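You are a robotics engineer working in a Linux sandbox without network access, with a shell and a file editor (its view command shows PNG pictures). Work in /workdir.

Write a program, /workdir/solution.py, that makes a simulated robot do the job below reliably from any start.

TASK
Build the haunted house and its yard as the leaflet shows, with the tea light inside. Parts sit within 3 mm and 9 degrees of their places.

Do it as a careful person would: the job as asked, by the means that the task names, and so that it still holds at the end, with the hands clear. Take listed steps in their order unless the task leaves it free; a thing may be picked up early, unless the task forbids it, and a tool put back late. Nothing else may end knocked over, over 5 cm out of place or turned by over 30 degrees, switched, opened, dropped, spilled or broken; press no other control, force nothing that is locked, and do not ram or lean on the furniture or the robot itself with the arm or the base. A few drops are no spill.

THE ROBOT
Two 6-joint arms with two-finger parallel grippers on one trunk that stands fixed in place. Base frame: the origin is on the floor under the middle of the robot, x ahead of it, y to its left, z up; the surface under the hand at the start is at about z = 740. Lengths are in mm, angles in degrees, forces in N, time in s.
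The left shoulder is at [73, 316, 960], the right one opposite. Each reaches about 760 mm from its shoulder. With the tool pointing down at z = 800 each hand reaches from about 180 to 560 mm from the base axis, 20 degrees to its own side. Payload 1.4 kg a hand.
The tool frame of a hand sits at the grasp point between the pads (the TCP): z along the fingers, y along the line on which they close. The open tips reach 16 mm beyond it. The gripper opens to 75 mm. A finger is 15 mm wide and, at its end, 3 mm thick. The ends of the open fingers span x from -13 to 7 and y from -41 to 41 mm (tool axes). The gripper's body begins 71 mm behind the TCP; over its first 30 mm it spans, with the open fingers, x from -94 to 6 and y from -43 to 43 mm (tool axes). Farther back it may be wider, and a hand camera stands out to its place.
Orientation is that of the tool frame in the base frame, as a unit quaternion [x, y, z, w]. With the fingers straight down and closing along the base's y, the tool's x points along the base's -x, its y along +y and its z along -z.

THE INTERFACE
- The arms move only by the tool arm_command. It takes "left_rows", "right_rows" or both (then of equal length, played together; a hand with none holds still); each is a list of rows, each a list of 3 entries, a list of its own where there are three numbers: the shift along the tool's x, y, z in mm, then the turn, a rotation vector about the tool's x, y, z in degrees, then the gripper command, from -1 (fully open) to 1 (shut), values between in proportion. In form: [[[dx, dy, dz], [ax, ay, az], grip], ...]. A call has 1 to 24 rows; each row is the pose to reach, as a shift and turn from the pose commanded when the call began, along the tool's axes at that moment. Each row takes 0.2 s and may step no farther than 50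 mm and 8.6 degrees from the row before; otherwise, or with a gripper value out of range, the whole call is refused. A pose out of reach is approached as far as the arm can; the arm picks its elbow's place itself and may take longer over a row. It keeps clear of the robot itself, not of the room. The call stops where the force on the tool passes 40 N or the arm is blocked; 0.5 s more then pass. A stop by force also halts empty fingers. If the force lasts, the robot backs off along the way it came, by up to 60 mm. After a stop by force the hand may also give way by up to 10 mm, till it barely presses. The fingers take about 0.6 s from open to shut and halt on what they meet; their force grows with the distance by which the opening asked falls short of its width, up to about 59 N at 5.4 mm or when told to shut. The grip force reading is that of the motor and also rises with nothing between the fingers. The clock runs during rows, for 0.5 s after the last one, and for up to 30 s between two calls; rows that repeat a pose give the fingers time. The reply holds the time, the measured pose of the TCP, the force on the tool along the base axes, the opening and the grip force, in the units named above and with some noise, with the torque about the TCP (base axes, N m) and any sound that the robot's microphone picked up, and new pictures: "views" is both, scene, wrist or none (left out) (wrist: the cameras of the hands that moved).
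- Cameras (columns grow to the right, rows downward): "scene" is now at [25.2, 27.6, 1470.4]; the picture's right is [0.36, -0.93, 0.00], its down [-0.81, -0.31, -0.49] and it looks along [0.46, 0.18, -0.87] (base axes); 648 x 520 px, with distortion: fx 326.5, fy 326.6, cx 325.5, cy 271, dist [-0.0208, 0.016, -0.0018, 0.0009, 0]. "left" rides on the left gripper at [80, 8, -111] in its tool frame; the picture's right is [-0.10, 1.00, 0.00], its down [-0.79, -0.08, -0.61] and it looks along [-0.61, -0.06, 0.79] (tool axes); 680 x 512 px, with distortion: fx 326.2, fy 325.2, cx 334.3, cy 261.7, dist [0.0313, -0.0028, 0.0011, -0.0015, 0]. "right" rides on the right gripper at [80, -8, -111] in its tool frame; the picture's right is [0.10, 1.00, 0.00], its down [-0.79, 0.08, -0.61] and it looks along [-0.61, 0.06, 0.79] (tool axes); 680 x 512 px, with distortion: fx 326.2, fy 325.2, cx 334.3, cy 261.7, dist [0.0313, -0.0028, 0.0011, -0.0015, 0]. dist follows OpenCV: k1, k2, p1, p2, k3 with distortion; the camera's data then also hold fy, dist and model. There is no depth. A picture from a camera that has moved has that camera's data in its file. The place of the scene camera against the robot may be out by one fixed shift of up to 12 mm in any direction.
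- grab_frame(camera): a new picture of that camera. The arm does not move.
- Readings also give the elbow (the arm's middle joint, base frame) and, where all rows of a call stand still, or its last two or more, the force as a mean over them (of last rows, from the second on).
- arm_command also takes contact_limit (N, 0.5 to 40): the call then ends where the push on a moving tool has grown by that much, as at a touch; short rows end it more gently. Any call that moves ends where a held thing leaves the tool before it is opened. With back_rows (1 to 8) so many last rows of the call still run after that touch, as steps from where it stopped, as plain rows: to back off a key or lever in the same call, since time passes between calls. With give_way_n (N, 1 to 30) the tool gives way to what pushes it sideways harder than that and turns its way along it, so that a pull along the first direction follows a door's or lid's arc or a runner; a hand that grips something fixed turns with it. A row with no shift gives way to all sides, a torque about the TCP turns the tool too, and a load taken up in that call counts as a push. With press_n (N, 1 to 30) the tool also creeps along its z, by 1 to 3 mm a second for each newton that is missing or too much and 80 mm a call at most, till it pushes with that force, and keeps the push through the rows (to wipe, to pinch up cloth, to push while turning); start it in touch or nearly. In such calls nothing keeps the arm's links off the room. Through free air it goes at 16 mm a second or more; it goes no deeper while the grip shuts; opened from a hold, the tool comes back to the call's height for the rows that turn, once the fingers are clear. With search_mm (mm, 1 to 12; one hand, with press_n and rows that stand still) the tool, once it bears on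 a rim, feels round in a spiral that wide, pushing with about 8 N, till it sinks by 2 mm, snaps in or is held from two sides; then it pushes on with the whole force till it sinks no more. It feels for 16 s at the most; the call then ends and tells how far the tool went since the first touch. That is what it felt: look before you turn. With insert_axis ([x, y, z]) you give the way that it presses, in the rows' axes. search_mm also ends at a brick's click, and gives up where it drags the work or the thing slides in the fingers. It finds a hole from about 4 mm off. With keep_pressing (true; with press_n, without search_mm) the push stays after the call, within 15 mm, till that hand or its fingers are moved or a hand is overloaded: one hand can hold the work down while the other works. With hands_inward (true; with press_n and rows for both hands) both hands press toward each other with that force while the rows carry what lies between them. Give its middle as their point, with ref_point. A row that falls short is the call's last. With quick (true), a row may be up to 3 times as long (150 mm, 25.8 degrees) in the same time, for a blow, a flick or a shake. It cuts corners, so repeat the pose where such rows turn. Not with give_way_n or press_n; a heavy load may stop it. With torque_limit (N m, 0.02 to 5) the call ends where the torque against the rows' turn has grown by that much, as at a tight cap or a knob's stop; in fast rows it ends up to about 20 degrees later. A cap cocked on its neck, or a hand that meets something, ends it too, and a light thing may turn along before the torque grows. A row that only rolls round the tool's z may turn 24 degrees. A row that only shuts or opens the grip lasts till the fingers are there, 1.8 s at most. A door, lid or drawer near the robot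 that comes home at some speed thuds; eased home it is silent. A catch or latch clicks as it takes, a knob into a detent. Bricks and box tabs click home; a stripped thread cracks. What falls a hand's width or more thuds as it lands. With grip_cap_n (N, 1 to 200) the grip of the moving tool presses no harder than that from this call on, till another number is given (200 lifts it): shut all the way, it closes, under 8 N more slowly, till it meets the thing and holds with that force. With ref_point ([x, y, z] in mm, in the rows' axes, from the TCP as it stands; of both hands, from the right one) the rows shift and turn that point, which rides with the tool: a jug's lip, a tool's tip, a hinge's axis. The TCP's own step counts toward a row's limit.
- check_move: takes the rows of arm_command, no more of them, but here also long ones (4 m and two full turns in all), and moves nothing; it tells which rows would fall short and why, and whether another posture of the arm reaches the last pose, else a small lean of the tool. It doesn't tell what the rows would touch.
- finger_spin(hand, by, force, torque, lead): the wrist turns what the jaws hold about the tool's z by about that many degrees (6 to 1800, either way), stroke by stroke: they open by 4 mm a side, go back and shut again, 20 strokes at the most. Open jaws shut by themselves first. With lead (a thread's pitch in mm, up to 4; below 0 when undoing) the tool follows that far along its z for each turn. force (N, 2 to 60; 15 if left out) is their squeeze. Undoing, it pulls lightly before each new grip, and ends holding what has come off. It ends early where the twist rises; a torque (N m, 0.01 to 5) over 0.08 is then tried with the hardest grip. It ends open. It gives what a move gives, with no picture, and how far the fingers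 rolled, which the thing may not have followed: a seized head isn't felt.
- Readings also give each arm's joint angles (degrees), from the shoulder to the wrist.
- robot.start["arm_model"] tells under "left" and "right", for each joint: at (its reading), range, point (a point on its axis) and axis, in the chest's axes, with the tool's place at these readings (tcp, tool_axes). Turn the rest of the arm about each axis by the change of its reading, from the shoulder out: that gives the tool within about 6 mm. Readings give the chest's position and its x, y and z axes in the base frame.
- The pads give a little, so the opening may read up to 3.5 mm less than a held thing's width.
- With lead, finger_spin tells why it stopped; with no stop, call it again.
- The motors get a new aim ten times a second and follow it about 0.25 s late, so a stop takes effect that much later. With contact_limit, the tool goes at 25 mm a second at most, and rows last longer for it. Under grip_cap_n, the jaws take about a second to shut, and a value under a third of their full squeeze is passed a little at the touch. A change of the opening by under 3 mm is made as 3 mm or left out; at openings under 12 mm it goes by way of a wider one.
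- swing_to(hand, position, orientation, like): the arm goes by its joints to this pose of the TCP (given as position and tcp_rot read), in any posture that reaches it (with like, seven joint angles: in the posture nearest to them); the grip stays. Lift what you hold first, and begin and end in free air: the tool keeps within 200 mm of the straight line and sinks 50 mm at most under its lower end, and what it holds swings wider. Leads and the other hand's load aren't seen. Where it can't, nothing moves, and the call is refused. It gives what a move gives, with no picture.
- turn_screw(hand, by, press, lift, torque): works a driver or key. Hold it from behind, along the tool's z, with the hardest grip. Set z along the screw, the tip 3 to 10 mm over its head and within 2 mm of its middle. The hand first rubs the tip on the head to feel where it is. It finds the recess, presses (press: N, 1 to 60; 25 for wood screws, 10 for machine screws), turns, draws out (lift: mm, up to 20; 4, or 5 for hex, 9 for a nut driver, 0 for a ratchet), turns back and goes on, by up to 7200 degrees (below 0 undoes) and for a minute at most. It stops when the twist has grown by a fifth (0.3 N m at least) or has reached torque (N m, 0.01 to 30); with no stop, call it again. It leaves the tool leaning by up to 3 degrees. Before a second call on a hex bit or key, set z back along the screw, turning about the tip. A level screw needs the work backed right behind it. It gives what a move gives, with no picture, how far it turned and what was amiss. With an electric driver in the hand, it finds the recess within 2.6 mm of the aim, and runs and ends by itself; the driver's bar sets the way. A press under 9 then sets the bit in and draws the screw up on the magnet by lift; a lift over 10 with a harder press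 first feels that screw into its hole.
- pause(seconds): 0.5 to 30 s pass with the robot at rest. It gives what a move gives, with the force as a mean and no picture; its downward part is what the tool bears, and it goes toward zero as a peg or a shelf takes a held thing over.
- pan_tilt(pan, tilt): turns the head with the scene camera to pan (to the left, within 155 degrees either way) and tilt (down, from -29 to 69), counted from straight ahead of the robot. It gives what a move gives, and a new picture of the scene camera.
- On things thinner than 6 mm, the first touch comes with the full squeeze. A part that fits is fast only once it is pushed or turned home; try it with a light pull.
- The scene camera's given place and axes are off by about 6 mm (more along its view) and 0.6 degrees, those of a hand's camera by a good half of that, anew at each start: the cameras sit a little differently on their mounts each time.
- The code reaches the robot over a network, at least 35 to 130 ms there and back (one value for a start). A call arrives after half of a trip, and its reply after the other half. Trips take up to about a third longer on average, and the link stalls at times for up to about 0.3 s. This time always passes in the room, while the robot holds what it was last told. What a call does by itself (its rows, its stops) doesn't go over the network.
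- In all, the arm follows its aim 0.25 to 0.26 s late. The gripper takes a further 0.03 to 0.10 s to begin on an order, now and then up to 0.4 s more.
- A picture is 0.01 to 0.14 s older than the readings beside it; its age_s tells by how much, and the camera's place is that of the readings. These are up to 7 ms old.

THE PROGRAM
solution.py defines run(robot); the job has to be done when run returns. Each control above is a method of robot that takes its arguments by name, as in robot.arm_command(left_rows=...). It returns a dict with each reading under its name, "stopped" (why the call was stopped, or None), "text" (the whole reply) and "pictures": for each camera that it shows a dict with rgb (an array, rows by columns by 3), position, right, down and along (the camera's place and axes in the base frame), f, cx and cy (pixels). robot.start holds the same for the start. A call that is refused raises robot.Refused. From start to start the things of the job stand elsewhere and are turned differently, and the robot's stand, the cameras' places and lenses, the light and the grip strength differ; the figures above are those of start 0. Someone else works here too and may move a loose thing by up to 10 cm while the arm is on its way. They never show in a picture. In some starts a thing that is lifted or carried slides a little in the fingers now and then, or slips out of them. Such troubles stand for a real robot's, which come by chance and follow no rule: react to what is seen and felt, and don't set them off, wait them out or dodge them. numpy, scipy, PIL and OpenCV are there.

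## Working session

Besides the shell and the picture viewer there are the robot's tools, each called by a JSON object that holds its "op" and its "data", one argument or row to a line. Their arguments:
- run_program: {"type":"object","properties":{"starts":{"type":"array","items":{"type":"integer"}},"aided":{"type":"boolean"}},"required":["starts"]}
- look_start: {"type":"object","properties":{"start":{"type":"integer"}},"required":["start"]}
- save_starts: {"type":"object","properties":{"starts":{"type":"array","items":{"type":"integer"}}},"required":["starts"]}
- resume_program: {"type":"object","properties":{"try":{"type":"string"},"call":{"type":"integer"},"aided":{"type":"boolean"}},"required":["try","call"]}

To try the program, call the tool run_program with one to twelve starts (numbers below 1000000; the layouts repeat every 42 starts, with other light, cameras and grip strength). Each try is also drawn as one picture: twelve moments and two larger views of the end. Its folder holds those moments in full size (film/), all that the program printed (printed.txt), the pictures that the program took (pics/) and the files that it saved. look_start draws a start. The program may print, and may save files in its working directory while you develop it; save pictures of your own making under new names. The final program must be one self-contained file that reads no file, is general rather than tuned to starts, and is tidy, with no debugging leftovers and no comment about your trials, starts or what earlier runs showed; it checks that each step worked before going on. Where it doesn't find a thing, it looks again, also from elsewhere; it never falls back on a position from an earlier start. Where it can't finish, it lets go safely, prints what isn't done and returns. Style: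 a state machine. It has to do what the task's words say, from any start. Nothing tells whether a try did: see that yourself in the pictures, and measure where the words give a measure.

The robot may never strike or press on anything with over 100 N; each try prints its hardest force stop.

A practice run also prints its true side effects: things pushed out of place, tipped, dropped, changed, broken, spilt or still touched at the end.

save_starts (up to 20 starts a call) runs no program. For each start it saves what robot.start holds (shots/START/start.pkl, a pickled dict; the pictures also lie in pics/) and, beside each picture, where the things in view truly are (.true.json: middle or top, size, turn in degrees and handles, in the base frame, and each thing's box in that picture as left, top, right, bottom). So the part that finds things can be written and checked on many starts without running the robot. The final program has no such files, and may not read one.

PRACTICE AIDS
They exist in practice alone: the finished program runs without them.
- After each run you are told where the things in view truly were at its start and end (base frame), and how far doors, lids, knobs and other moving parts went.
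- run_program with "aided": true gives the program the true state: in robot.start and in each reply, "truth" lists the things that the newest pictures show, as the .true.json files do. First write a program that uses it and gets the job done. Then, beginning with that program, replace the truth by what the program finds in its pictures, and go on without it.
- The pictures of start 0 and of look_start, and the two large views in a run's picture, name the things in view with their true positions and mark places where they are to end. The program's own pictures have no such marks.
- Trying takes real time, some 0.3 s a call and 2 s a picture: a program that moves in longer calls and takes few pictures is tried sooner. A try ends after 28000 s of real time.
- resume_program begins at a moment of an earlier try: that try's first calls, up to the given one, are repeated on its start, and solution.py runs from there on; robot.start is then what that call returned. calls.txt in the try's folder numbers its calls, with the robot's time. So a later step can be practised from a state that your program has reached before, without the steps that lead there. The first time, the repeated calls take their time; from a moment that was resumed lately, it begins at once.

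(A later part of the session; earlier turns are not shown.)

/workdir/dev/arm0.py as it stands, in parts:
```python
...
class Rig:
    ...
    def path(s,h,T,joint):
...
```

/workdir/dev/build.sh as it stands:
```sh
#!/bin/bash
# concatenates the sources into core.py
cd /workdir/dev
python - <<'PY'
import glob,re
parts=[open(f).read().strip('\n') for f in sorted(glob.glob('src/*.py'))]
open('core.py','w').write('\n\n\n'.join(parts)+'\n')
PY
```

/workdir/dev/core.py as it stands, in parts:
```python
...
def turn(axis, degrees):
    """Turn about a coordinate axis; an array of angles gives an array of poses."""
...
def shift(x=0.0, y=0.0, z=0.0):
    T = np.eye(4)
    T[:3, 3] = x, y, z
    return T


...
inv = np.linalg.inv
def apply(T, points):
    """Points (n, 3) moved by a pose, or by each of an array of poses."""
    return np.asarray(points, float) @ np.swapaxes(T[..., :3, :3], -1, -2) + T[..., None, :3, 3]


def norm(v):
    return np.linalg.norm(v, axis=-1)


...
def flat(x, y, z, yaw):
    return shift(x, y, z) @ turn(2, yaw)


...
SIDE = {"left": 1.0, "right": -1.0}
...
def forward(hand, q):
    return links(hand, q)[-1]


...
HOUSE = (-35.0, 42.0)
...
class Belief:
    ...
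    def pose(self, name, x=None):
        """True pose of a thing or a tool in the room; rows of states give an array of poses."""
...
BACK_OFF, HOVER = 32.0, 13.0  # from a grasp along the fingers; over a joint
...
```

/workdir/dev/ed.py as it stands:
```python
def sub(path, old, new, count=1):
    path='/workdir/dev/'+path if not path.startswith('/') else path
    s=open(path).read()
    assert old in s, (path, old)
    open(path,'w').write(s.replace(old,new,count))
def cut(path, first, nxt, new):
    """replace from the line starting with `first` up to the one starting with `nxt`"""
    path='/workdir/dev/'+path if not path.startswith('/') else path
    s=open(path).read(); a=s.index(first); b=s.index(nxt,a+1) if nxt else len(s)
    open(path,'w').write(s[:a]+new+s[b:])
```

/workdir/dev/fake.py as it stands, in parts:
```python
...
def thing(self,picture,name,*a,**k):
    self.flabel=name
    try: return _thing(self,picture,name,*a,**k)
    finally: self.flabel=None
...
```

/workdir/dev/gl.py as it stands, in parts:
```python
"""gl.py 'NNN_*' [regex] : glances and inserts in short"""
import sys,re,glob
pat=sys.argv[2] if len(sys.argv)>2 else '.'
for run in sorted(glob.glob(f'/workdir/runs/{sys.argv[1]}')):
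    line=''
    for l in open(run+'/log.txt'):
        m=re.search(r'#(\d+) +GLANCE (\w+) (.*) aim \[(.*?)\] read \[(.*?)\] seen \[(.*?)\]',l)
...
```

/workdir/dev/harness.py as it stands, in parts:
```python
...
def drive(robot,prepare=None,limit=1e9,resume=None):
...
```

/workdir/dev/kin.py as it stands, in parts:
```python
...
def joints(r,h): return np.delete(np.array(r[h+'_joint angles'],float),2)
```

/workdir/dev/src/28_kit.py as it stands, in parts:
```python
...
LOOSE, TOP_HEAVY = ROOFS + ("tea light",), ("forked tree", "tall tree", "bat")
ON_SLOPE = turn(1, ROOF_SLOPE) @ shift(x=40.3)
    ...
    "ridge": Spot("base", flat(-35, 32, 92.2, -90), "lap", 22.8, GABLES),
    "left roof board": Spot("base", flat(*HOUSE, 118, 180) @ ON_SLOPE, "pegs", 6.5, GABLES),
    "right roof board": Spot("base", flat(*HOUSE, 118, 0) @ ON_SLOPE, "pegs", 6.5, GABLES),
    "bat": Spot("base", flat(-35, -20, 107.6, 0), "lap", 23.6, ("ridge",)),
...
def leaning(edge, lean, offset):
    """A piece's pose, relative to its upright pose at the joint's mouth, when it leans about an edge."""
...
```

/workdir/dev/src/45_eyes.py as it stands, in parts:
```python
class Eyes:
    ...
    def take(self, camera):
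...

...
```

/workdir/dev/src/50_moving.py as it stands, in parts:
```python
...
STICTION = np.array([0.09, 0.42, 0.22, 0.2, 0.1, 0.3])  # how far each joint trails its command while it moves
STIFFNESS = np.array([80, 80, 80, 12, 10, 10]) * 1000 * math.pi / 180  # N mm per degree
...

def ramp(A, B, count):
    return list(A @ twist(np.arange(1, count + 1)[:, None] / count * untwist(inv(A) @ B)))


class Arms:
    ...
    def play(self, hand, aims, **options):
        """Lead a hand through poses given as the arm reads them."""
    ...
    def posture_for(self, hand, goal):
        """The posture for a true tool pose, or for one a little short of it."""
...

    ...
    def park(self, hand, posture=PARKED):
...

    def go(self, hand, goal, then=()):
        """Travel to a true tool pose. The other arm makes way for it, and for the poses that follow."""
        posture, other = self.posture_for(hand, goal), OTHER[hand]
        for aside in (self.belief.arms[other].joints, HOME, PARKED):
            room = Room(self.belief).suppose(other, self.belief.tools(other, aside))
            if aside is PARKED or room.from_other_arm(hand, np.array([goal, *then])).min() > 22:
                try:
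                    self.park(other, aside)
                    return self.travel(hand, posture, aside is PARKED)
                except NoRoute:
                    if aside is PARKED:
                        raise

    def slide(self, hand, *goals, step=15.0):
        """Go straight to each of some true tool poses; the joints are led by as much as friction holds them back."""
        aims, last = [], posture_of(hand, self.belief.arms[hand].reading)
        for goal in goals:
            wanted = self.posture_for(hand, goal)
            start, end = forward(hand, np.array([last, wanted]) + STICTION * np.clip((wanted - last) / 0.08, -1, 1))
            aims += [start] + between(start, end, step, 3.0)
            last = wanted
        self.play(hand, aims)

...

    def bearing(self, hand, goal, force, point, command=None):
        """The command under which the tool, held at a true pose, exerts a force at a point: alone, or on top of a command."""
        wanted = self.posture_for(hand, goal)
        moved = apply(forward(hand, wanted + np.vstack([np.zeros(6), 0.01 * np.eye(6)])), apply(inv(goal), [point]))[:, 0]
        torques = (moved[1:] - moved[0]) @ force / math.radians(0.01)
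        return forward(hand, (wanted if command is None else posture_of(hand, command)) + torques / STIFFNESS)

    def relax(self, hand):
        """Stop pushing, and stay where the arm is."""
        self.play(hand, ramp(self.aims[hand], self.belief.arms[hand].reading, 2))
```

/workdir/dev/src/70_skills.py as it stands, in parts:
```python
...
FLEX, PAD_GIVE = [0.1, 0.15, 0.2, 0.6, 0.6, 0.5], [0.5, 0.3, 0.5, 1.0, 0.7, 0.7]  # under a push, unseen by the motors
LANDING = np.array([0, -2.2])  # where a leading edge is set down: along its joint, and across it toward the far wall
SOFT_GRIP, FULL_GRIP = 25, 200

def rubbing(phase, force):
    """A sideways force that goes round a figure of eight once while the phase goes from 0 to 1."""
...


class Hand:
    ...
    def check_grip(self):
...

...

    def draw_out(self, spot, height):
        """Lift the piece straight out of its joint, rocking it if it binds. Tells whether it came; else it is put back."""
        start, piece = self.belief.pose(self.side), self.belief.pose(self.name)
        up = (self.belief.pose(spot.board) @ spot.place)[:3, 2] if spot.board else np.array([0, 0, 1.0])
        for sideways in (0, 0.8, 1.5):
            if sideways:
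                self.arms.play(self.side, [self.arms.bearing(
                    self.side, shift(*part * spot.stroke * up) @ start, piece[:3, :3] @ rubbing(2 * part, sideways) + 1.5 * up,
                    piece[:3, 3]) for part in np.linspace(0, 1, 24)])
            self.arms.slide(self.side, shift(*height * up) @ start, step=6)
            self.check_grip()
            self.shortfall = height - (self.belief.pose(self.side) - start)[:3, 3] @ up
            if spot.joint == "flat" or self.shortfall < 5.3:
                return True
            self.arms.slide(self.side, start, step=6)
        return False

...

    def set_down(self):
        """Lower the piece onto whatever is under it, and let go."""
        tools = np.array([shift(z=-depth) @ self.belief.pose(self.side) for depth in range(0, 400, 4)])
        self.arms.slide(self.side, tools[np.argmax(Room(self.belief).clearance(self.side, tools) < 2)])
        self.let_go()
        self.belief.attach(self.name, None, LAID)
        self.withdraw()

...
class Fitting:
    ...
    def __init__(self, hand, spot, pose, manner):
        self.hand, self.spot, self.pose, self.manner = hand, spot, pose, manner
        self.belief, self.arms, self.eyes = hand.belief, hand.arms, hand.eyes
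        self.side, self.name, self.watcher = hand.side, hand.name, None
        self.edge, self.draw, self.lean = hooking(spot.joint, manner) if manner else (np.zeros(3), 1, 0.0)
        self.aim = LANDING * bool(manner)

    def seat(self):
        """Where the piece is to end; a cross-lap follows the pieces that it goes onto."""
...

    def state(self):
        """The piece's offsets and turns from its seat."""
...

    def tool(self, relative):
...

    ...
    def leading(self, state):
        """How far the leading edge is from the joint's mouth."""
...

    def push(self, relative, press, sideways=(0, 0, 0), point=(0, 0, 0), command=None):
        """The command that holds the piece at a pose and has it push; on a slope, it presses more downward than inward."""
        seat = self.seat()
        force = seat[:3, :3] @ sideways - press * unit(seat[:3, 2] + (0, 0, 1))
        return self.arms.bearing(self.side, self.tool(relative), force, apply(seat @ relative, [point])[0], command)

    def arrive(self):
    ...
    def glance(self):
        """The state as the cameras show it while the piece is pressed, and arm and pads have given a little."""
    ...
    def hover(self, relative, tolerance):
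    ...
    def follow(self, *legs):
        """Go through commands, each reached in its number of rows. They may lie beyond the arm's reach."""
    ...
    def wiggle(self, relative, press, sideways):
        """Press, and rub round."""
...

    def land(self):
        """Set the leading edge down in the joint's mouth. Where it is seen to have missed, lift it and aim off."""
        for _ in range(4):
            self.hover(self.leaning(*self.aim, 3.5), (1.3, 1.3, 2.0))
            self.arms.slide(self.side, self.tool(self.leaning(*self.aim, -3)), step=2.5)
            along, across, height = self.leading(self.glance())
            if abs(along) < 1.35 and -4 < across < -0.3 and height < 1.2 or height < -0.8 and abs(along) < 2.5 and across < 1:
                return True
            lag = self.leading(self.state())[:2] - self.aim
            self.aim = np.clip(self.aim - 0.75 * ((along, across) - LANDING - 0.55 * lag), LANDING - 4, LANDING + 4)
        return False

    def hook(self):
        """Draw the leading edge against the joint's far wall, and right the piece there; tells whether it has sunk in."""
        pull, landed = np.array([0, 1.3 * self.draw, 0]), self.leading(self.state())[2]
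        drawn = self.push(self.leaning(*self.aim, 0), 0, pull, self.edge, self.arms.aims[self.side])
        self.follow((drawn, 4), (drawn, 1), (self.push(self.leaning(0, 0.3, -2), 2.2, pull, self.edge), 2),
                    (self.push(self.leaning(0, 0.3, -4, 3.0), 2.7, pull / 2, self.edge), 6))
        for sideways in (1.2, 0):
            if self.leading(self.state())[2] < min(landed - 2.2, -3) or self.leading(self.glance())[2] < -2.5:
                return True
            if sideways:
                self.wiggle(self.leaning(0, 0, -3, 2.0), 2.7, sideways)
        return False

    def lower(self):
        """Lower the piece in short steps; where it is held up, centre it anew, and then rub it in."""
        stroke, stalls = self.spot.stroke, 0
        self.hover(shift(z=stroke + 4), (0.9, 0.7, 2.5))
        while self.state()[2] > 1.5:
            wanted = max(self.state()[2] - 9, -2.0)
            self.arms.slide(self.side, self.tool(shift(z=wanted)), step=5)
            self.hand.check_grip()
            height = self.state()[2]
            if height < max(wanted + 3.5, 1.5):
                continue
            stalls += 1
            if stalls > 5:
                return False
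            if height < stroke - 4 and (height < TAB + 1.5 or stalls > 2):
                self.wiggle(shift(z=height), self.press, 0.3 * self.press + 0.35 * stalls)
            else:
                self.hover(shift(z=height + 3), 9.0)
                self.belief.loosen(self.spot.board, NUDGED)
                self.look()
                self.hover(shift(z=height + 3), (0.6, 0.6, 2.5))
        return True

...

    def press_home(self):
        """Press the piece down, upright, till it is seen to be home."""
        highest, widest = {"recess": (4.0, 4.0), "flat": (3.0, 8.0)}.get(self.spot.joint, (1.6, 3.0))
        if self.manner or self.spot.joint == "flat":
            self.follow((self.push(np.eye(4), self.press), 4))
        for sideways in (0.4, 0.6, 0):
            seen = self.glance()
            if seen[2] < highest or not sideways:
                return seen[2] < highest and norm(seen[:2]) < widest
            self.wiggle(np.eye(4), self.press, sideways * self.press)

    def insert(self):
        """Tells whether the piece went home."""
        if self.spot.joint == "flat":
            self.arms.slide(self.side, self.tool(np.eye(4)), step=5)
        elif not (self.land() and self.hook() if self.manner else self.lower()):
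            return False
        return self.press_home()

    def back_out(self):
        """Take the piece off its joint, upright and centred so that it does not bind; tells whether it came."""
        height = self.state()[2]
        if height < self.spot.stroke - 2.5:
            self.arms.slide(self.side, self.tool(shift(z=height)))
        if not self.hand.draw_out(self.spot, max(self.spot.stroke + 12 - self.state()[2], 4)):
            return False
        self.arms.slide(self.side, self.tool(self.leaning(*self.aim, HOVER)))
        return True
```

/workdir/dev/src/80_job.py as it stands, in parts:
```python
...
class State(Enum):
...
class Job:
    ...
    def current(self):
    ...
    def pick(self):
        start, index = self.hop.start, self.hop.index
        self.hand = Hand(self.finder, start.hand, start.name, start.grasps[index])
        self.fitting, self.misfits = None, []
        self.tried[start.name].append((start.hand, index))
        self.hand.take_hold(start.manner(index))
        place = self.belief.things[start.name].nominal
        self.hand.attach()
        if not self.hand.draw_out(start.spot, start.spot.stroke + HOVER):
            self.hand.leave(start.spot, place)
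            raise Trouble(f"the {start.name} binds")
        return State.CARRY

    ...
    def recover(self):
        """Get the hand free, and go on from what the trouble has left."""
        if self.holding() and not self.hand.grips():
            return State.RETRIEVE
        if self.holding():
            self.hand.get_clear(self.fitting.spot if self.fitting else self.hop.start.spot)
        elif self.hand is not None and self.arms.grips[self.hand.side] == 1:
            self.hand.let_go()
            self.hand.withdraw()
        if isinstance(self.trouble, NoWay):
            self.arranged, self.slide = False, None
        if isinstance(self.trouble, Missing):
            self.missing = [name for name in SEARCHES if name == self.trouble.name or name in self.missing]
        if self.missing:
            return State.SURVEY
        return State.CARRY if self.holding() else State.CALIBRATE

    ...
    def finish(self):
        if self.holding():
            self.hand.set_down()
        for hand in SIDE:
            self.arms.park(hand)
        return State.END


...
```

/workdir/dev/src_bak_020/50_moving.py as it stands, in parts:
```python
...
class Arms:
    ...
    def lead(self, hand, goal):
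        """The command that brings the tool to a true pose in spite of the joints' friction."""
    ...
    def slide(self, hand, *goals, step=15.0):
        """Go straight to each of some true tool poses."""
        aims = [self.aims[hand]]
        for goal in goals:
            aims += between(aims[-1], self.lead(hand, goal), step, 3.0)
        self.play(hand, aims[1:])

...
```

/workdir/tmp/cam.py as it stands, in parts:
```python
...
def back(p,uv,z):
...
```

View /workdir/tmp/g0.png

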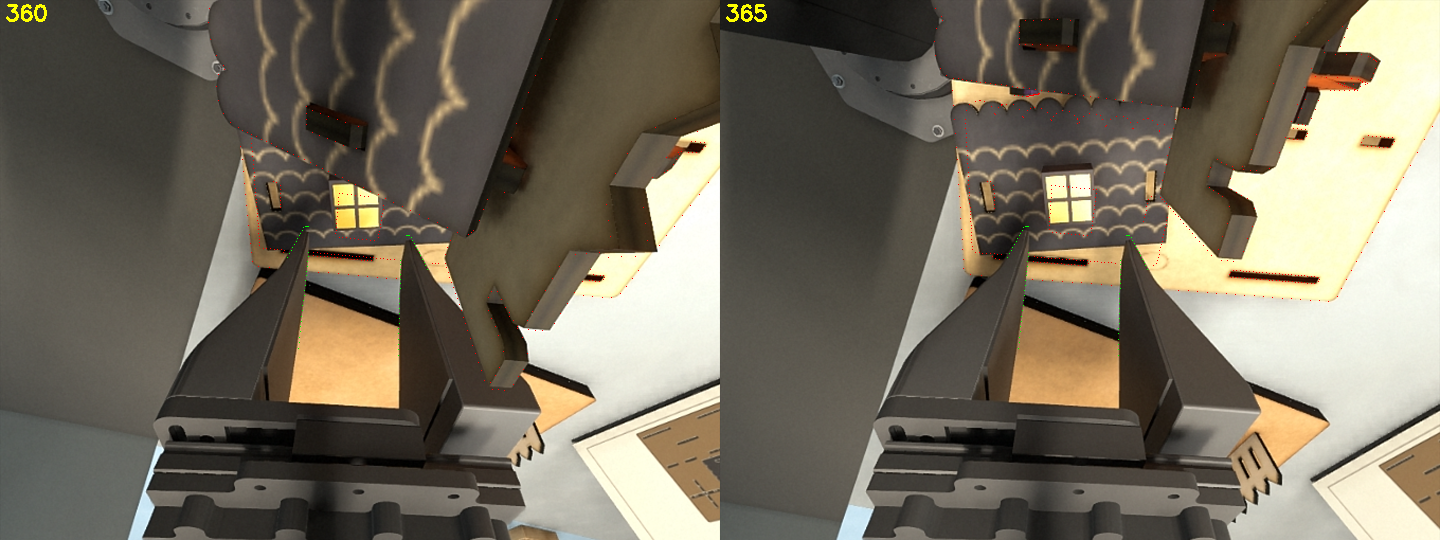

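```bash
cd /workdir/dev; python3 - <<'E'
from ed import *
sub('src/28_kit.py','''flat(*HOUSE, 118, 180) @ ON_SLOPE, "pegs", 6.5''','''flat(*HOUSE, 118.7, 180) @ ON_SLOPE, "pegs", 7.0''')
sub('src/28_kit.py','''flat(*HOUSE, 118, 0) @ ON_SLOPE, "pegs", 6.5''','''flat(*HOUSE, 118.7, 0) @ ON_SLOPE, "pegs", 7.0''')
# moving
sub('src/50_moving.py','''def ramp(A, B, count):''','''def lead(move):
    """What the joints' commands must be ahead by, against their friction, for a move of the joints."""
    return STICTION * np.clip(move / 0.08, -1, 1)


def ramp(A, B, count):''')
sub('src/50_moving.py','''np.array([last, wanted]) + STICTION * np.clip((wanted - last) / 0.08, -1, 1))''','''np.array([last, wanted]) + lead(wanted - last))''')
sub('src/50_moving.py','''"""Go straight to each of some true tool poses; the joints are led by as much as friction holds them back."""''','''"""Go straight to each of some true tool poses."""''')
cut('src/50_moving.py','    def bearing(','    def relax(','''    def bearing(self, hand, goal, force, point, way=(0, 0, 0)):
        """The command under which the tool, at a true pose and about to move a short way, exerts a force at a point."""
        wanted = self.posture_for(hand, goal)
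        moved = apply(forward(hand, wanted + np.vstack([np.zeros(6), 0.01 * np.eye(6)])), apply(inv(goal), [point]))[:, 0]
        torques = (moved[1:] - moved[0]) @ force / math.radians(0.01)
        return forward(hand, wanted + lead(self.posture_for(hand, shift(*way) @ goal) - wanted) + torques / STIFFNESS)

''')
sub('src/50_moving.py','''    def go(self, hand, goal, then=()):''','''    def park_both(self):
        """One arm may be in the other's way, so each gets a second turn."""
        for hand in SIDE:
            with suppress(NoRoute):
                self.park(hand)
        for hand in SIDE:
            self.park(hand)

    def go(self, hand, goal, then=()):''')
sub('src/65_finding.py','''        for hand in SIDE:
            self.arms.park(hand)
        yield self.eyes.take("scene")''','''        self.arms.park_both()
        yield self.eyes.take("scene")''')
sub('src/80_job.py','''        for hand in SIDE:
            self.arms.park(hand)
        return State.END''','''        self.arms.park_both()
        return State.END''')
sub('src/80_job.py','''        if isinstance(self.trouble, NoWay):
            self.arranged, self.slide = False, None
''','''        if isinstance(self.trouble, NoRoute):
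            self.arms.park_both()
        if isinstance(self.trouble, NoWay):
            self.arranged, self.slide = False, None
            self.missing = [name for name in LOOSE if self.belief.things[name].parent is None and name in self.todo]
''')
sub('src/80_job.py','self.hand.draw_out(start.spot, start.spot.stroke + HOVER)','self.hand.draw_out(start.spot, start.spot.stroke)')
# skills
cut('src/70_skills.py','    def draw_out(','    def set_down(','''    def board_stays(self, board):
        fit = self.eyes.thing(self.eyes.take(self.side), board)
        return fit is None or fit.share > 0.45

    def draw_out(self, spot, depth):
        """Lift the piece straight out of its joint, rocking it if it binds. Tells whether it came; else it is put back."""
        start, piece = self.belief.pose(self.side), self.belief.pose(self.name)
        up = (self.belief.pose(spot.board) @ spot.place)[:3, 2] if spot.board else np.array([0, 0, 1.0])

        def rise(height):
            self.arms.slide(self.side, shift(*height * up) @ start, step=6)
            self.check_grip()
            return (self.belief.pose(self.side) - start)[:3, 3] @ up

        for sideways in (0, 0.8, 1.5):
            if sideways:
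                self.arms.play(self.side, [self.arms.bearing(
                    self.side, shift(*part * depth * up) @ start, piece[:3, :3] @ rubbing(2 * part, sideways) + 1.5 * up,
                    piece[:3, 3]) for part in np.linspace(0, 1, 24)])
            short = depth + HOVER - rise(depth + HOVER)
            self.shortfall = short
            doubtful = spot.joint == "slot" and depth > 5 and short > 1.5
            if spot.joint == "flat" or short < 5.3 and (not doubtful or self.board_stays(spot.board)):
                return True
            if rise(0) > 4.5:  # it had come out, and now stands on the board
                rise(depth + HOVER)
                return True
        return False

    def get_clear(self, spot):
        """Lift the piece off a joint, if it is still at it."""
        if spot.board:
            x, y, z = (inv(self.belief.pose(spot.board) @ spot.place) @ self.belief.pose(self.name))[:3, 3]
            if math.hypot(x, y) < 15 and z < spot.stroke + 6:
                self.draw_out(spot, spot.stroke - z)

''')
sub('src/70_skills.py','''        self.aim = LANDING * bool(manner)
''','''        self.aim = (LANDING + (SLIP_ON_SLOPE * pose[2, 0], 0)) * bool(manner)
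''')
sub('src/70_skills.py','''LANDING = np.array([0, -2.2])  # where a leading edge is set down: along its joint, and across it toward the far wall
''','''LANDING = np.array([0, -2.0])  # where a leading edge is set down: along its joint, and across it toward the far wall
SLIP_ON_SLOPE, SUNK = 2.4, -1.5  # how far it slips downhill as it lands; how deep it is once it has hooked in
''')
sub('src/70_skills.py','''    def push(self, relative, press, sideways=(0, 0, 0), point=(0, 0, 0), command=None):''','''    def push(self, relative, press, sideways=(0, 0, 0), point=(0, 0, 0)):''')
sub('src/70_skills.py','''apply(seat @ relative, [point])[0], command)
''','''apply(seat @ relative, [point])[0])

    def bear(self, across, press, pull, way):
        """The command under which the leading edge, so far across from where it is, presses and pulls on its way."""
        axes = self.seat()[:3, :3] * (1, self.draw, 1)
        move = shift(*across * axes[:, 1])
        return self.arms.bearing(self.side, move @ self.belief.pose(self.side), axes @ (0, pull, -press),
                                 apply(move @ self.belief.pose(self.name), [self.edge])[0], axes @ way)
''')
cut('src/70_skills.py','    def land(','    def lower(','''    def land(self):
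        """Set the leading edge down in the joint's mouth; gives its height. If it misses, lift it and aim off."""
        for _ in range(4):
            self.hover(self.leaning(*self.aim, 3.5), (1.3, 1.3, 2.0))
            self.arms.slide(self.side, self.tool(self.leaning(*self.aim, -2.7)), step=2.5)
            along, across, height = self.leading(self.glance())
            if abs(along) < 1.35 and -3.7 < across < -0.3 and height < 1.0 or height < SUNK and abs(along) < 2.5 and across < 1.5:
                return height
            lag = self.leading(self.state())[:2] - self.aim
            self.aim = np.clip(self.aim - 0.75 * ((along, across) - LANDING - 0.4 * lag), LANDING - 4.5, LANDING + 4.5)
        return None

    def hook(self, height):
        """Draw the leading edge, lightly pressed, against the joint's far wall; tells whether it has sunk in there."""
        down, onward = (0, 0, -3), (0, 3, 1.5)
        for pull in (1.2, 2.0, 2.8):
            if height < SUNK:
                break
            before, drawn = self.leading(self.state())[2], self.bear(2.5, 1.1, pull, onward)
            self.follow((self.bear(0, 1.2, 0, down), 2), (drawn, 4), (drawn, 1), (self.bear(2.5, 2.6, pull / 2, down), 3))
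            along, across, height = (0, 0, -3) if self.leading(self.state())[2] < before - 2.2 else self.leading(self.glance())
            if abs(along) > 2.5 or across > 3:
                return False
        return height < SUNK

    def right(self):
        """Turn the piece upright about its leading edge."""
        pull = np.array([0, 1.3 * self.draw, 0])
        self.follow((self.push(self.leaning(0, 0.3, -2.5), 2.2, pull, self.edge), 2),
                    (self.push(self.leaning(0, 0.3, -4, 3.0), 2.7, pull / 2, self.edge), 6), (self.push(np.eye(4), self.press), 4))

''')
cut('src/70_skills.py','    def press_home(',None,'''    def press_home(self):
        """Rub the piece down till it is seen to be home."""
        highest, widest = {"recess": (4.0, 4.0), "flat": (3.0, 8.0)}.get(self.spot.joint, (1.6, 3.0))
        for sideways in (0.4, 0.6, 0):
            seen = self.glance()
            if seen[2] < highest or not sideways or self.manner and seen[2] > self.spot.stroke - 1:
                return seen[2] < highest and norm(seen[:2]) < widest
            self.wiggle(np.eye(4), self.press, sideways * self.press)

    def insert(self):
        """Tells whether the piece went home."""
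        if self.spot.joint == "flat":
            self.arms.slide(self.side, self.tool(np.eye(4)), step=5)
            self.follow((self.push(np.eye(4), self.press), 4))
        elif self.manner:
            height = self.land()
            if height is None or not self.hook(height):
                return False
            self.right()
        elif not self.lower():
            return False
        return self.press_home()

    def back_out(self):
        """Take the piece off its joint, upright and centred so that it does not bind; tells whether it came."""
        height = self.state()[2]
        if height < self.spot.stroke - 2.5:
            self.arms.slide(self.side, self.tool(shift(z=height)))
        if not self.hand.draw_out(self.spot, max(self.spot.stroke - self.state()[2], -9)):
            return False
        self.arms.slide(self.side, self.tool(self.leaning(*self.aim, HOVER)))
        return True
''')
E
./build.sh; sed -n 40,80p fake.py; cat smoke.py
```

```text
                    e[2]=max(e[2],f.spot.stroke-1.5 if abs(e[3])>6 else 0); e[:2]=0
                    s.place(h,forward(h,W.posture(h,seat@twist(e)@inv(W.local(n))))) or s.events.append('clamp')
            want=(1-g)*37.5
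            if g==1 and not n and a.opening>1:
                H=s.job.hand; e=untwist(inv(W.pose(h))@W.pose(H.name)@H.grasp.pose)
                if H.name=='tea light': e[3:]=0
                if norm(e[:3])<9 and norm(e[3:])<9:
                    n=s.held[h]=H.name; a.opening=H.grasp.width-.8
                    if state=='ARRANGE' and n!='base': n=s.held[h]=W.things[n].parent
                    W.attach(n,h,[0]*6)
                else: s.events.append(f'missed {H.name} {e}')
            if n and g<1:
                s.held[h]=None; T=W.pose(n)
                if n in BOARDS: W.put(n,None,flat(*T[:2,3],752,heading(T)),[0]*6)
                elif f is not None and state=='FIT':
                    if n=='tea light': W.put(n,f.spot.board,f.pose,[0]*6)
                    else:
                        e=gap(W.pose(f.spot.board)@f.pose,T)
                        if e[0]>4 or e[1]>5: s.events.append(f'released off {n} {e}')
                        W.put(n,f.spot.board,f.pose,[0]*6)
                else: s.events.append(f'let go {n}'); W.attach(n,None,[0]*6)
            if not s.held[h]: a.opening=want
            tools.append(W.pose(h))
        if tools and s.held[h] not in BOARDS:
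            R=Room(W); tools=np.array(tools); fine=s.job.arms.fine
            if fine and s.held[h]: R.loads[h]=[]
            if s.held[h] and state=='ARRANGE': R.loads[h]=[]
            skip=[s.held[h]] if s.held[h] else []
            c=R.clearance(h,tools,skip=skip).min()
            if c<(-0.5 if fine else 1.5):
                pts=apply(tools,R.skin(h,a.opening)).reshape(-1,3); d={n:R.distances(pts,[m for m in R.poses if m!=n]).min() for n in R.poses if n not in skip+R.loads[h]}
                d['arm']=R.from_other_arm(h,tools).min(); who=min(d,key=d.get)
                k=f'{state} {s.job.current()} {h[0]} {"fine" if fine else "travel"} {who if d[who]<c+1 else "?"}'; s.hits[k]=round(min(float(c),s.hits.get(k,9)),1)
        s.t+=0.2*len(rows)+0.6; s.calls+=1
        return s.reply()|extra
    def grab_frame(s,camera): s.t+=.15; s.calls+=1; s.pics+=1; return {'pictures':{camera:s.start['pictures'][camera]}}
    def pan_tilt(s,pan,tilt): s.t+=1.5; return s.grab_frame('scene')
_thing=Eyes.thing; _travel=Arms.travel
def thing(self,picture,name,*a,**k):
    self.flabel=name
    try: return _thing(self,picture,name,*a,**k)
"""smoke.py K : runs /workdir/solution.py on the offline stand-in"""
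import sys,os,shutil
k=int(sys.argv[1]); d=f'/tmp/smoke/start{k}'; shutil.rmtree(d,ignore_errors=True); os.makedirs(d)
sys.path[:0]=['/workdir/dev','/workdir']
import fake
os.chdir(d)
import solution, harness
R=fake.Fake(k)
class Proxy:
    def __getattr__(s,a): return harness.STATE[0] if a=='state' else getattr(harness.JOB[0],a)
R.job=Proxy()
solution.run(R)
print('t',round(R.t),'calls',R.calls,R.hits,R.events[:5])
```

```bash
cd /workdir/dev; python3 - <<'E'
from ed import *
sub('src/80_job.py','''            self.missing = [name for name in LOOSE if self.belief.things[name].parent is None and name in self.todo]
''','''            if self.troubles[self.current()] > 1:
                self.missing = [name for name in LOOSE if self.belief.things[name].parent is None and name in self.todo]
''')
E
./build.sh; python3 gl.py '022_*' 'tea' | cut -c1-110; python3 gl.py '022_*' 'wall|grave|pump|fence|ghost' | grep -v '^126#[56]' | python3 -c "
import sys,re,numpy as np
L=[];
for l in sys.stdin:
    g=re.findall(r'\|l (\S+) (\S+) (\S+)',l)
    L+=[tuple(map(float,x)) for x in g[:1]]
L=np.array(L); print(len(L),L.mean(0),L.std(0)); print(np.percentile(L,[5,25,50,75,95],axis=0))
print(((L[:,1]>=-0.3)&(L[:,2]>-1.5)&(L[:,2]<-0.8)).sum(), ((L[:,1]>=-0.3)).sum(), (abs(L[:,0])>1.35).sum(), (L[:,1]<-3.7).sum())
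"; python3 gl.py '022_*' 'wall|grave|pump|fence|ghost' | grep FAIL | grep -v '^126\|^139' | cut -c1-150
```

```text
126#58 tea light l1 OK 8s |l 1.1 -4.0 -3.8 |p 0.1 1.0 -6.7
129#62 tea light r0 OK 4s |p -0.7 1.1 0.1
129#87 tea light l-1 OK 10s |l 0.2 0.2 -3.2 |p -0.7 0.9 -7.0
131#70 tea light r1 OK 9s |l 0.1 -1.6 -1.8 |p 0.2 0.9 -8.5
136#59 tea light r-1 OK 12s |l -0.2 0.4 -5.0 |p -0.3 0.4 -7.7
137#78 tea light r1 OK 9s |l -0.8 -4.1 -3.4 |p -1.2 -0.8 -8.1
139#47 tea light r-1 OK 9s |l 0.8 -1.6 -5.2 |p 0.5 1.0 -8.1
140#112 tea light r-1 OK 13s |l 0.7 0.6 -3.0 |p -0.5 1.2 -8.3
150#66 tea light r-1 OK 12s |l 1.1 -1.7 -6.0 |p 1.2 -0.1 -8.3
151#79 tea light r1 OK 9s |l 0.2 -3.9 -3.5 |p -0.4 0.7 -8.6
153#71 tea light r-1 OK 10s |l 1.2 -1.5 -3.4 |p 0.8 0.6 -7.8
159#63 tea light r-1 OK 12s |l 1.2 -0.7 -4.9 |p 0.6 0.5 -7.6
164#62 tea light r-1 OK 11s |l -0.1 -2.0 -4.9 |h 0.4 0.3 -6.8 |p 0.3 0.3 -5.8
82 [ 0.07804878 -1.80365854 -0.58292683] [1.23998666 0.95015341 0.84677363]
[[-1.89  -3.3   -1.795]
 [-0.575 -2.4   -0.9  ]
 [ 0.05  -1.7   -0.6  ]
 [ 0.875 -1.2   -0.3  ]
 [ 1.5   -0.205  1.07 ]]
3 6 15 3
136#487 left gravestone r-1 FAIL 14s |l 0.8 -3.3 -0.1 |h 0.4 -2.0 0.1 |h -0.3 -2.3 0.1
136#504 left gravestone r-1 FAIL 16s |l -1.3 -1.9 -0.7 |h -1.0 -0.3 -0.3 |h -1.6 -0.4 -0.2
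136#659 left fence r-1 FAIL 14s |l -0.5 -2.2 -0.3 |h -1.0 -0.1 -0.3 |h 0.1 -1.6 -0.0
151#482 left gravestone r1 FAIL 13s |l -0.0 -2.6 -0.6 |h -0.3 -0.4 -0.7 |h -0.3 -0.6 -0.6
151#567 ghost r-1 FAIL 15s |l -0.4 -1.5 -0.1 |h -0.4 -0.9 -0.6 |h -0.3 -1.0 -0.4
151#586 ghost r-1 FAIL 19s |l -2.4 -1.1 -0.4 |l 0.0 -2.4 0.0 |h 0.1 -1.3 -0.5 |h 0.1 -1.6 -0.5
153#569 ghost l-1 FAIL 13s |l -0.8 -1.3 -0.7 |h -0.6 -0.8 0.1 |h -0.1 -1.3 0.2
164#564 right fence r1 FAIL 27s |l 1.4 -3.3 1.3 |l 0.8 -2.1 0.8 |h -0.3 -0.4 -3.3 |p -0.3 -0.2 -5.9 |p -0.2 -0.3 -5.9 |p -0.3 -0.2 -6.0
```

```bash
cd /workdir; cat solution.py; echo ------; ls dev dev/src; wc -l dev/src/*.py; cat dev/harness.py
```

```text
import sys; sys.path.insert(0,'/workdir/dev')
from exp_roof import *
def run(robot):
    drive(robot, trials([dict(want=(-0.5,-1.8),depth=-0.7,press=1.0,pulls=(1.4,0.8,0.8))],7), resume='/workdir/runs/022_start150/ck_0261.pkl')
------
dev:
__pycache__
arm0.py
basefit.py
basegeo.npy
build.sh
calfit.py
core.py
dr.py
ed.py
exp.py
exp_hook.py
exp_roof.py
exptab.py
f1.py
f2.py
fake.py
fing.py
fing2.py
fing3.py
flat.py
flat2.py
flat3.py
flat4.py
fric.py
fric2.py
fric3.py
gl.py
harness.py
hooks.py
hov.py
ins.py
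kin.py
kinfit.py
lay
lay.py
lg
load.py
m1.py
m10.py
m11.py
m12.py
m13.py
m14.py
m2.py
m20.py
m21.py
m22.py
m3.py
m4.py
m5.py
m6.py
m7.py
m8.py
m9.py
mont.py
mount_left.npy
mount_right.npy
o1.py
plan.py
pre.pkl
reach.py
reach2.py
reach3.py
runs.py
sec.py
shapes.py
show.py
smoke.py
src
src_bak_020
src_bak_021
src_bak_022
steps.py
t_cal.py
t_scene.py
vis0.py
why.py

dev/src:
10_geometry.py
20_models.py
25_bodies.py
28_kit.py
30_belief.py
35_room.py
40_vision.py
45_eyes.py
50_moving.py
60_planning.py
65_finding.py
70_skills.py
80_job.py
   167 dev/src/10_geometry.py
   175 dev/src/20_models.py
    94 dev/src/25_bodies.py
   134 dev/src/28_kit.py
   159 dev/src/30_belief.py
   192 dev/src/35_room.py
   202 dev/src/40_vision.py
   137 dev/src/45_eyes.py
   141 dev/src/50_moving.py
   325 dev/src/60_planning.py
   203 dev/src/65_finding.py
   391 dev/src/70_skills.py
   231 dev/src/80_job.py
  2551 total
"""development only: counts calls, logs fits and steps, saves checkpoints"""
import os; os.environ['OMP_NUM_THREADS']='1'; os.environ['OPENBLAS_NUM_THREADS']='1'
from load import *
import traceback, functools, resource
cv2.setNumThreads(1)
LOG=[None]; NOW=[0.0,0]
def log(*a):
    if LOG[0] is None: LOG[0]=open('log.txt','a',buffering=1)
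    print(f'{NOW[0]:6.1f} #{NOW[1]}',*a,file=LOG[0])
core.print=lambda *a:(log('PRINT',*a),print(f'{NOW[0]:.0f}',*a))
def r1(v): return '['+' '.join(f'{x:.1f}' for x in v)+']'
class Counted:
    def __init__(s,robot,n=0): s._r=robot; s.n=n; s.start=robot.start; s.Refused=robot.Refused; s.last=robot.start; s.log=[]; s.seen={}; s.note(robot.start)
    def note(s,r):
        for x in r.get('truth') or []:
            key=(x['name'],*x['centre'],x.get('yaw'),x.get('tilt'))
            if key not in s.seen and NOW[0]>=0: s.seen[key]=1; log('      TRUTH',x['name'],x['centre'],'yaw',x.get('yaw'),'tilt',x.get('tilt'))
    def __getattr__(s,k):
        f=getattr(s._r,k)
        def g(*a,**kw):
            r=f(*a,**kw); s.n+=1; s.last=r; NOW[:]=r.get('t',NOW[0]),s.n; s.note(r)
            s.log.append((s.n,k,kw,{a:b for a,b in r.items() if a not in('pictures','text')}))
            for key in r:
                if 'sound' in key and r[key]: log('      SOUND',r[key])
            return r
        return g
def save(obj,name):
    class P(pickle.Pickler):
        def persistent_id(s,o): return 'robot' if isinstance(o,Counted) else None
    P(open(name,'wb')).dump(obj)
def restore(name,robot):
    class U(pickle.Unpickler):
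        def persistent_load(s,p): return robot
    return U(open(name,'rb')).load()
def wrap(cls,name):
    def deco(g):
        f=getattr(cls,name); setattr(cls,name,lambda self,*a,**k:g(f,self,*a,**k))
    return deco
@wrap(Eyes,'take')
def _(f,self,camera):
    p=f(self,camera); p.n=self.robot.n; p.state=(self.belief.x.copy(),); return p
@wrap(Eyes,'thing')
def _(f,self,picture,name,*a,**k):
    self.label=name
    try: return f(self,picture,name,*a,**k)
    finally: self.label='fingers'
@wrap(Eyes,'match')
def _(f,self,picture,edges,relation,*a,**k):
    T0=relation(self.belief.x); fit=f(self,picture,edges,relation,*a,**k); label=getattr(self,'label','fingers')
    if fit is not None:
        fit.info=(picture,edges,label,untwist(inv(T0)@fit.pose))
        log(f'        ({picture.camera[0]} {label}: sh {fit.share:.2f} am {fit.amount:.0f} su {fit.surprise:.0f} d {r1(fit.info[3])})')
    return fit
@wrap(Eyes,'accept')
def _(f,self,fit):
    if fit is not None:
        picture,edges,label,d=fit.info; n=getattr(picture,'n',NOW[1])
        log(f'      {picture.camera[0]} {label}: {"ok" if fit else "NO"} sh {fit.share:.2f} am {fit.amount:.0f} su {fit.surprise:.0f} d {r1(d)}')
        picture.marks=getattr(picture,'marks',[])+[(picture.project(apply(fit.pose,edges.points)).astype(np.float32),bool(fit),label)]
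        pickle.dump((picture.camera,picture.marks),open(f'fit_{n:04d}.pkl','wb'))
    return f(self,fit)
@wrap(Arms,'play')
def _(f,self,hand,aims,**k):
    try: return f(self,hand,aims,**k)
    finally:
        a=self.belief.arms[hand]; F=JOB[0].fitting; who=sys._getframe(2).f_code.co_name+'<'+sys._getframe(3).f_code.co_name
        extra=''
        if STATE[0] is State.FIT and F.side==hand and F.hand.holds():
            extra='state '+r1(F.state())
            if F.manner: extra+=' edge '+r1(F.leading(F.state()))
        log(f'    {hand[0]} {who} rows {len(aims)} lag {r1(self.aims[hand][:3,3]-a.reading[:3,3])} w {a.opening:.1f} F {r1(a.force)} {extra}')
@wrap(Fitting,'glance')
def _(f,self):
    s=f(self); who=sys._getframe(2).f_code.co_name
    log(f'  GLANCE {who} {self.name} aim {r1(self.aim)} read {r1(self.leading(self.state()))} seen {r1(self.leading(s))} state {r1(s)}'); return s
@wrap(Fitting,'insert')
def _(f,self):
    t=NOW[0]; r=f(self); log(f'  INSERT {self.name} {self.side} {self.spot.joint} manner {self.manner} {"OK" if r else "FAIL"} {NOW[0]-t:.0f}s'); return r
@wrap(Hand,'draw_out')
def _(f,self,*a):
    r=f(self,*a); log(f'    drawn {self.name} {r} shortfall {self.shortfall:.1f}'); return r
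@wrap(Finder,'offset')
def _(f,self,picture,name):
    o=f(self,picture,name); log('    offset',name,None if o is None else r1(o)); return o
JOB=[None]; STATE=[None]
def drive(robot,prepare=None,limit=1e9,resume=None):
    R=Counted(robot); state=State.SURVEY
    if resume: J,state,R.n=restore(resume,R); J.belief.read(robot.start)
    else: J=Job(R)
    JOB[0]=J
    if prepare: state=prepare(J) or state
    try:
        while state is not State.END:
            if state in (State.PLAN,State.ARRANGE,State.CARRY,State.INSPECT): save((J,state,R.n),f'ck_{R.n:04d}.pkl')
            if NOW[0]>limit and state in (State.PLAN,State.RECOVER,State.ARRANGE): state=State.FINISH
            STATE[0]=state; log(state.name,J.current(),f'cpu {time.process_time():.0f}'); new=J.step(state)
            if state in (State.PLAN,State.ARRANGE) and new is State.PICK:
                h=J.hop; log('  hop',h.start.name,h.start.hand,f'grasp {h.index} cost {h.cost:.1f}','to place' if h.end.spot is LEAFLET[h.start.name] else f'to stop {h.end.spot.board} {r1(h.end.spot.place[:2,3])}')
            if state in (State.SURVEY,State.CALIBRATE,State.ARRANGE):
                for n in SEARCHES: T=J.belief.pose(n); log('  at',n,r1(T[:3,3]),f'yaw {heading(T):.1f} tilt {tilt_of(T):.1f}')
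            state=new
        J.report()
    except Exception:
        log(traceback.format_exc()); print(traceback.format_exc()[-600:])
    pickle.dump(R.log,open('calls.pkl','wb'))
    log('end rss',resource.getrusage(resource.RUSAGE_SELF).ru_maxrss//1024,'cpu',time.process_time())
```

```bash
cd /workdir; cat > solution.py <<'EOF'
import sys; sys.path.insert(0,'/workdir/dev')
from harness import *
def run(robot):
    drive(robot, None, 2200)
EOF
cd dev; ./build.sh; (time python3 smoke.py 5) 2>&1 | tail -30
```

```text
321 carry: no free way for the left arm
690 fit: no way to the pumpkin
694 recover: no free way for the right arm
694 recover: no free way for the right arm
694 recover: no free way for the right arm
694 recover: no free way for the right arm
694 recover: no free way for the right arm
694 recover: no free way for the right arm
880 fit: no way to the left fence
883 recover: no free way for the right arm
883 recover: no free way for the right arm
883 recover: no free way for the right arm
964 fit: no way to the right fence
1024 The haunted house and its yard are built.
t 1024 calls 625 {'ARRANGE tea light l fine left wall': -2.0, 'ARRANGE tea light l fine base': -5.8, 'FIT tea light r fine base': -3.2, 'FIT left roof board l fine left roof board': -1.2, 'FIT left fence r fine base': -6.0} ['clamp', 'clamp', 'clamp', 'clamp', 'clamp']

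real	3m32.816s
user	3m31.435s
sys	0m1.204s
```

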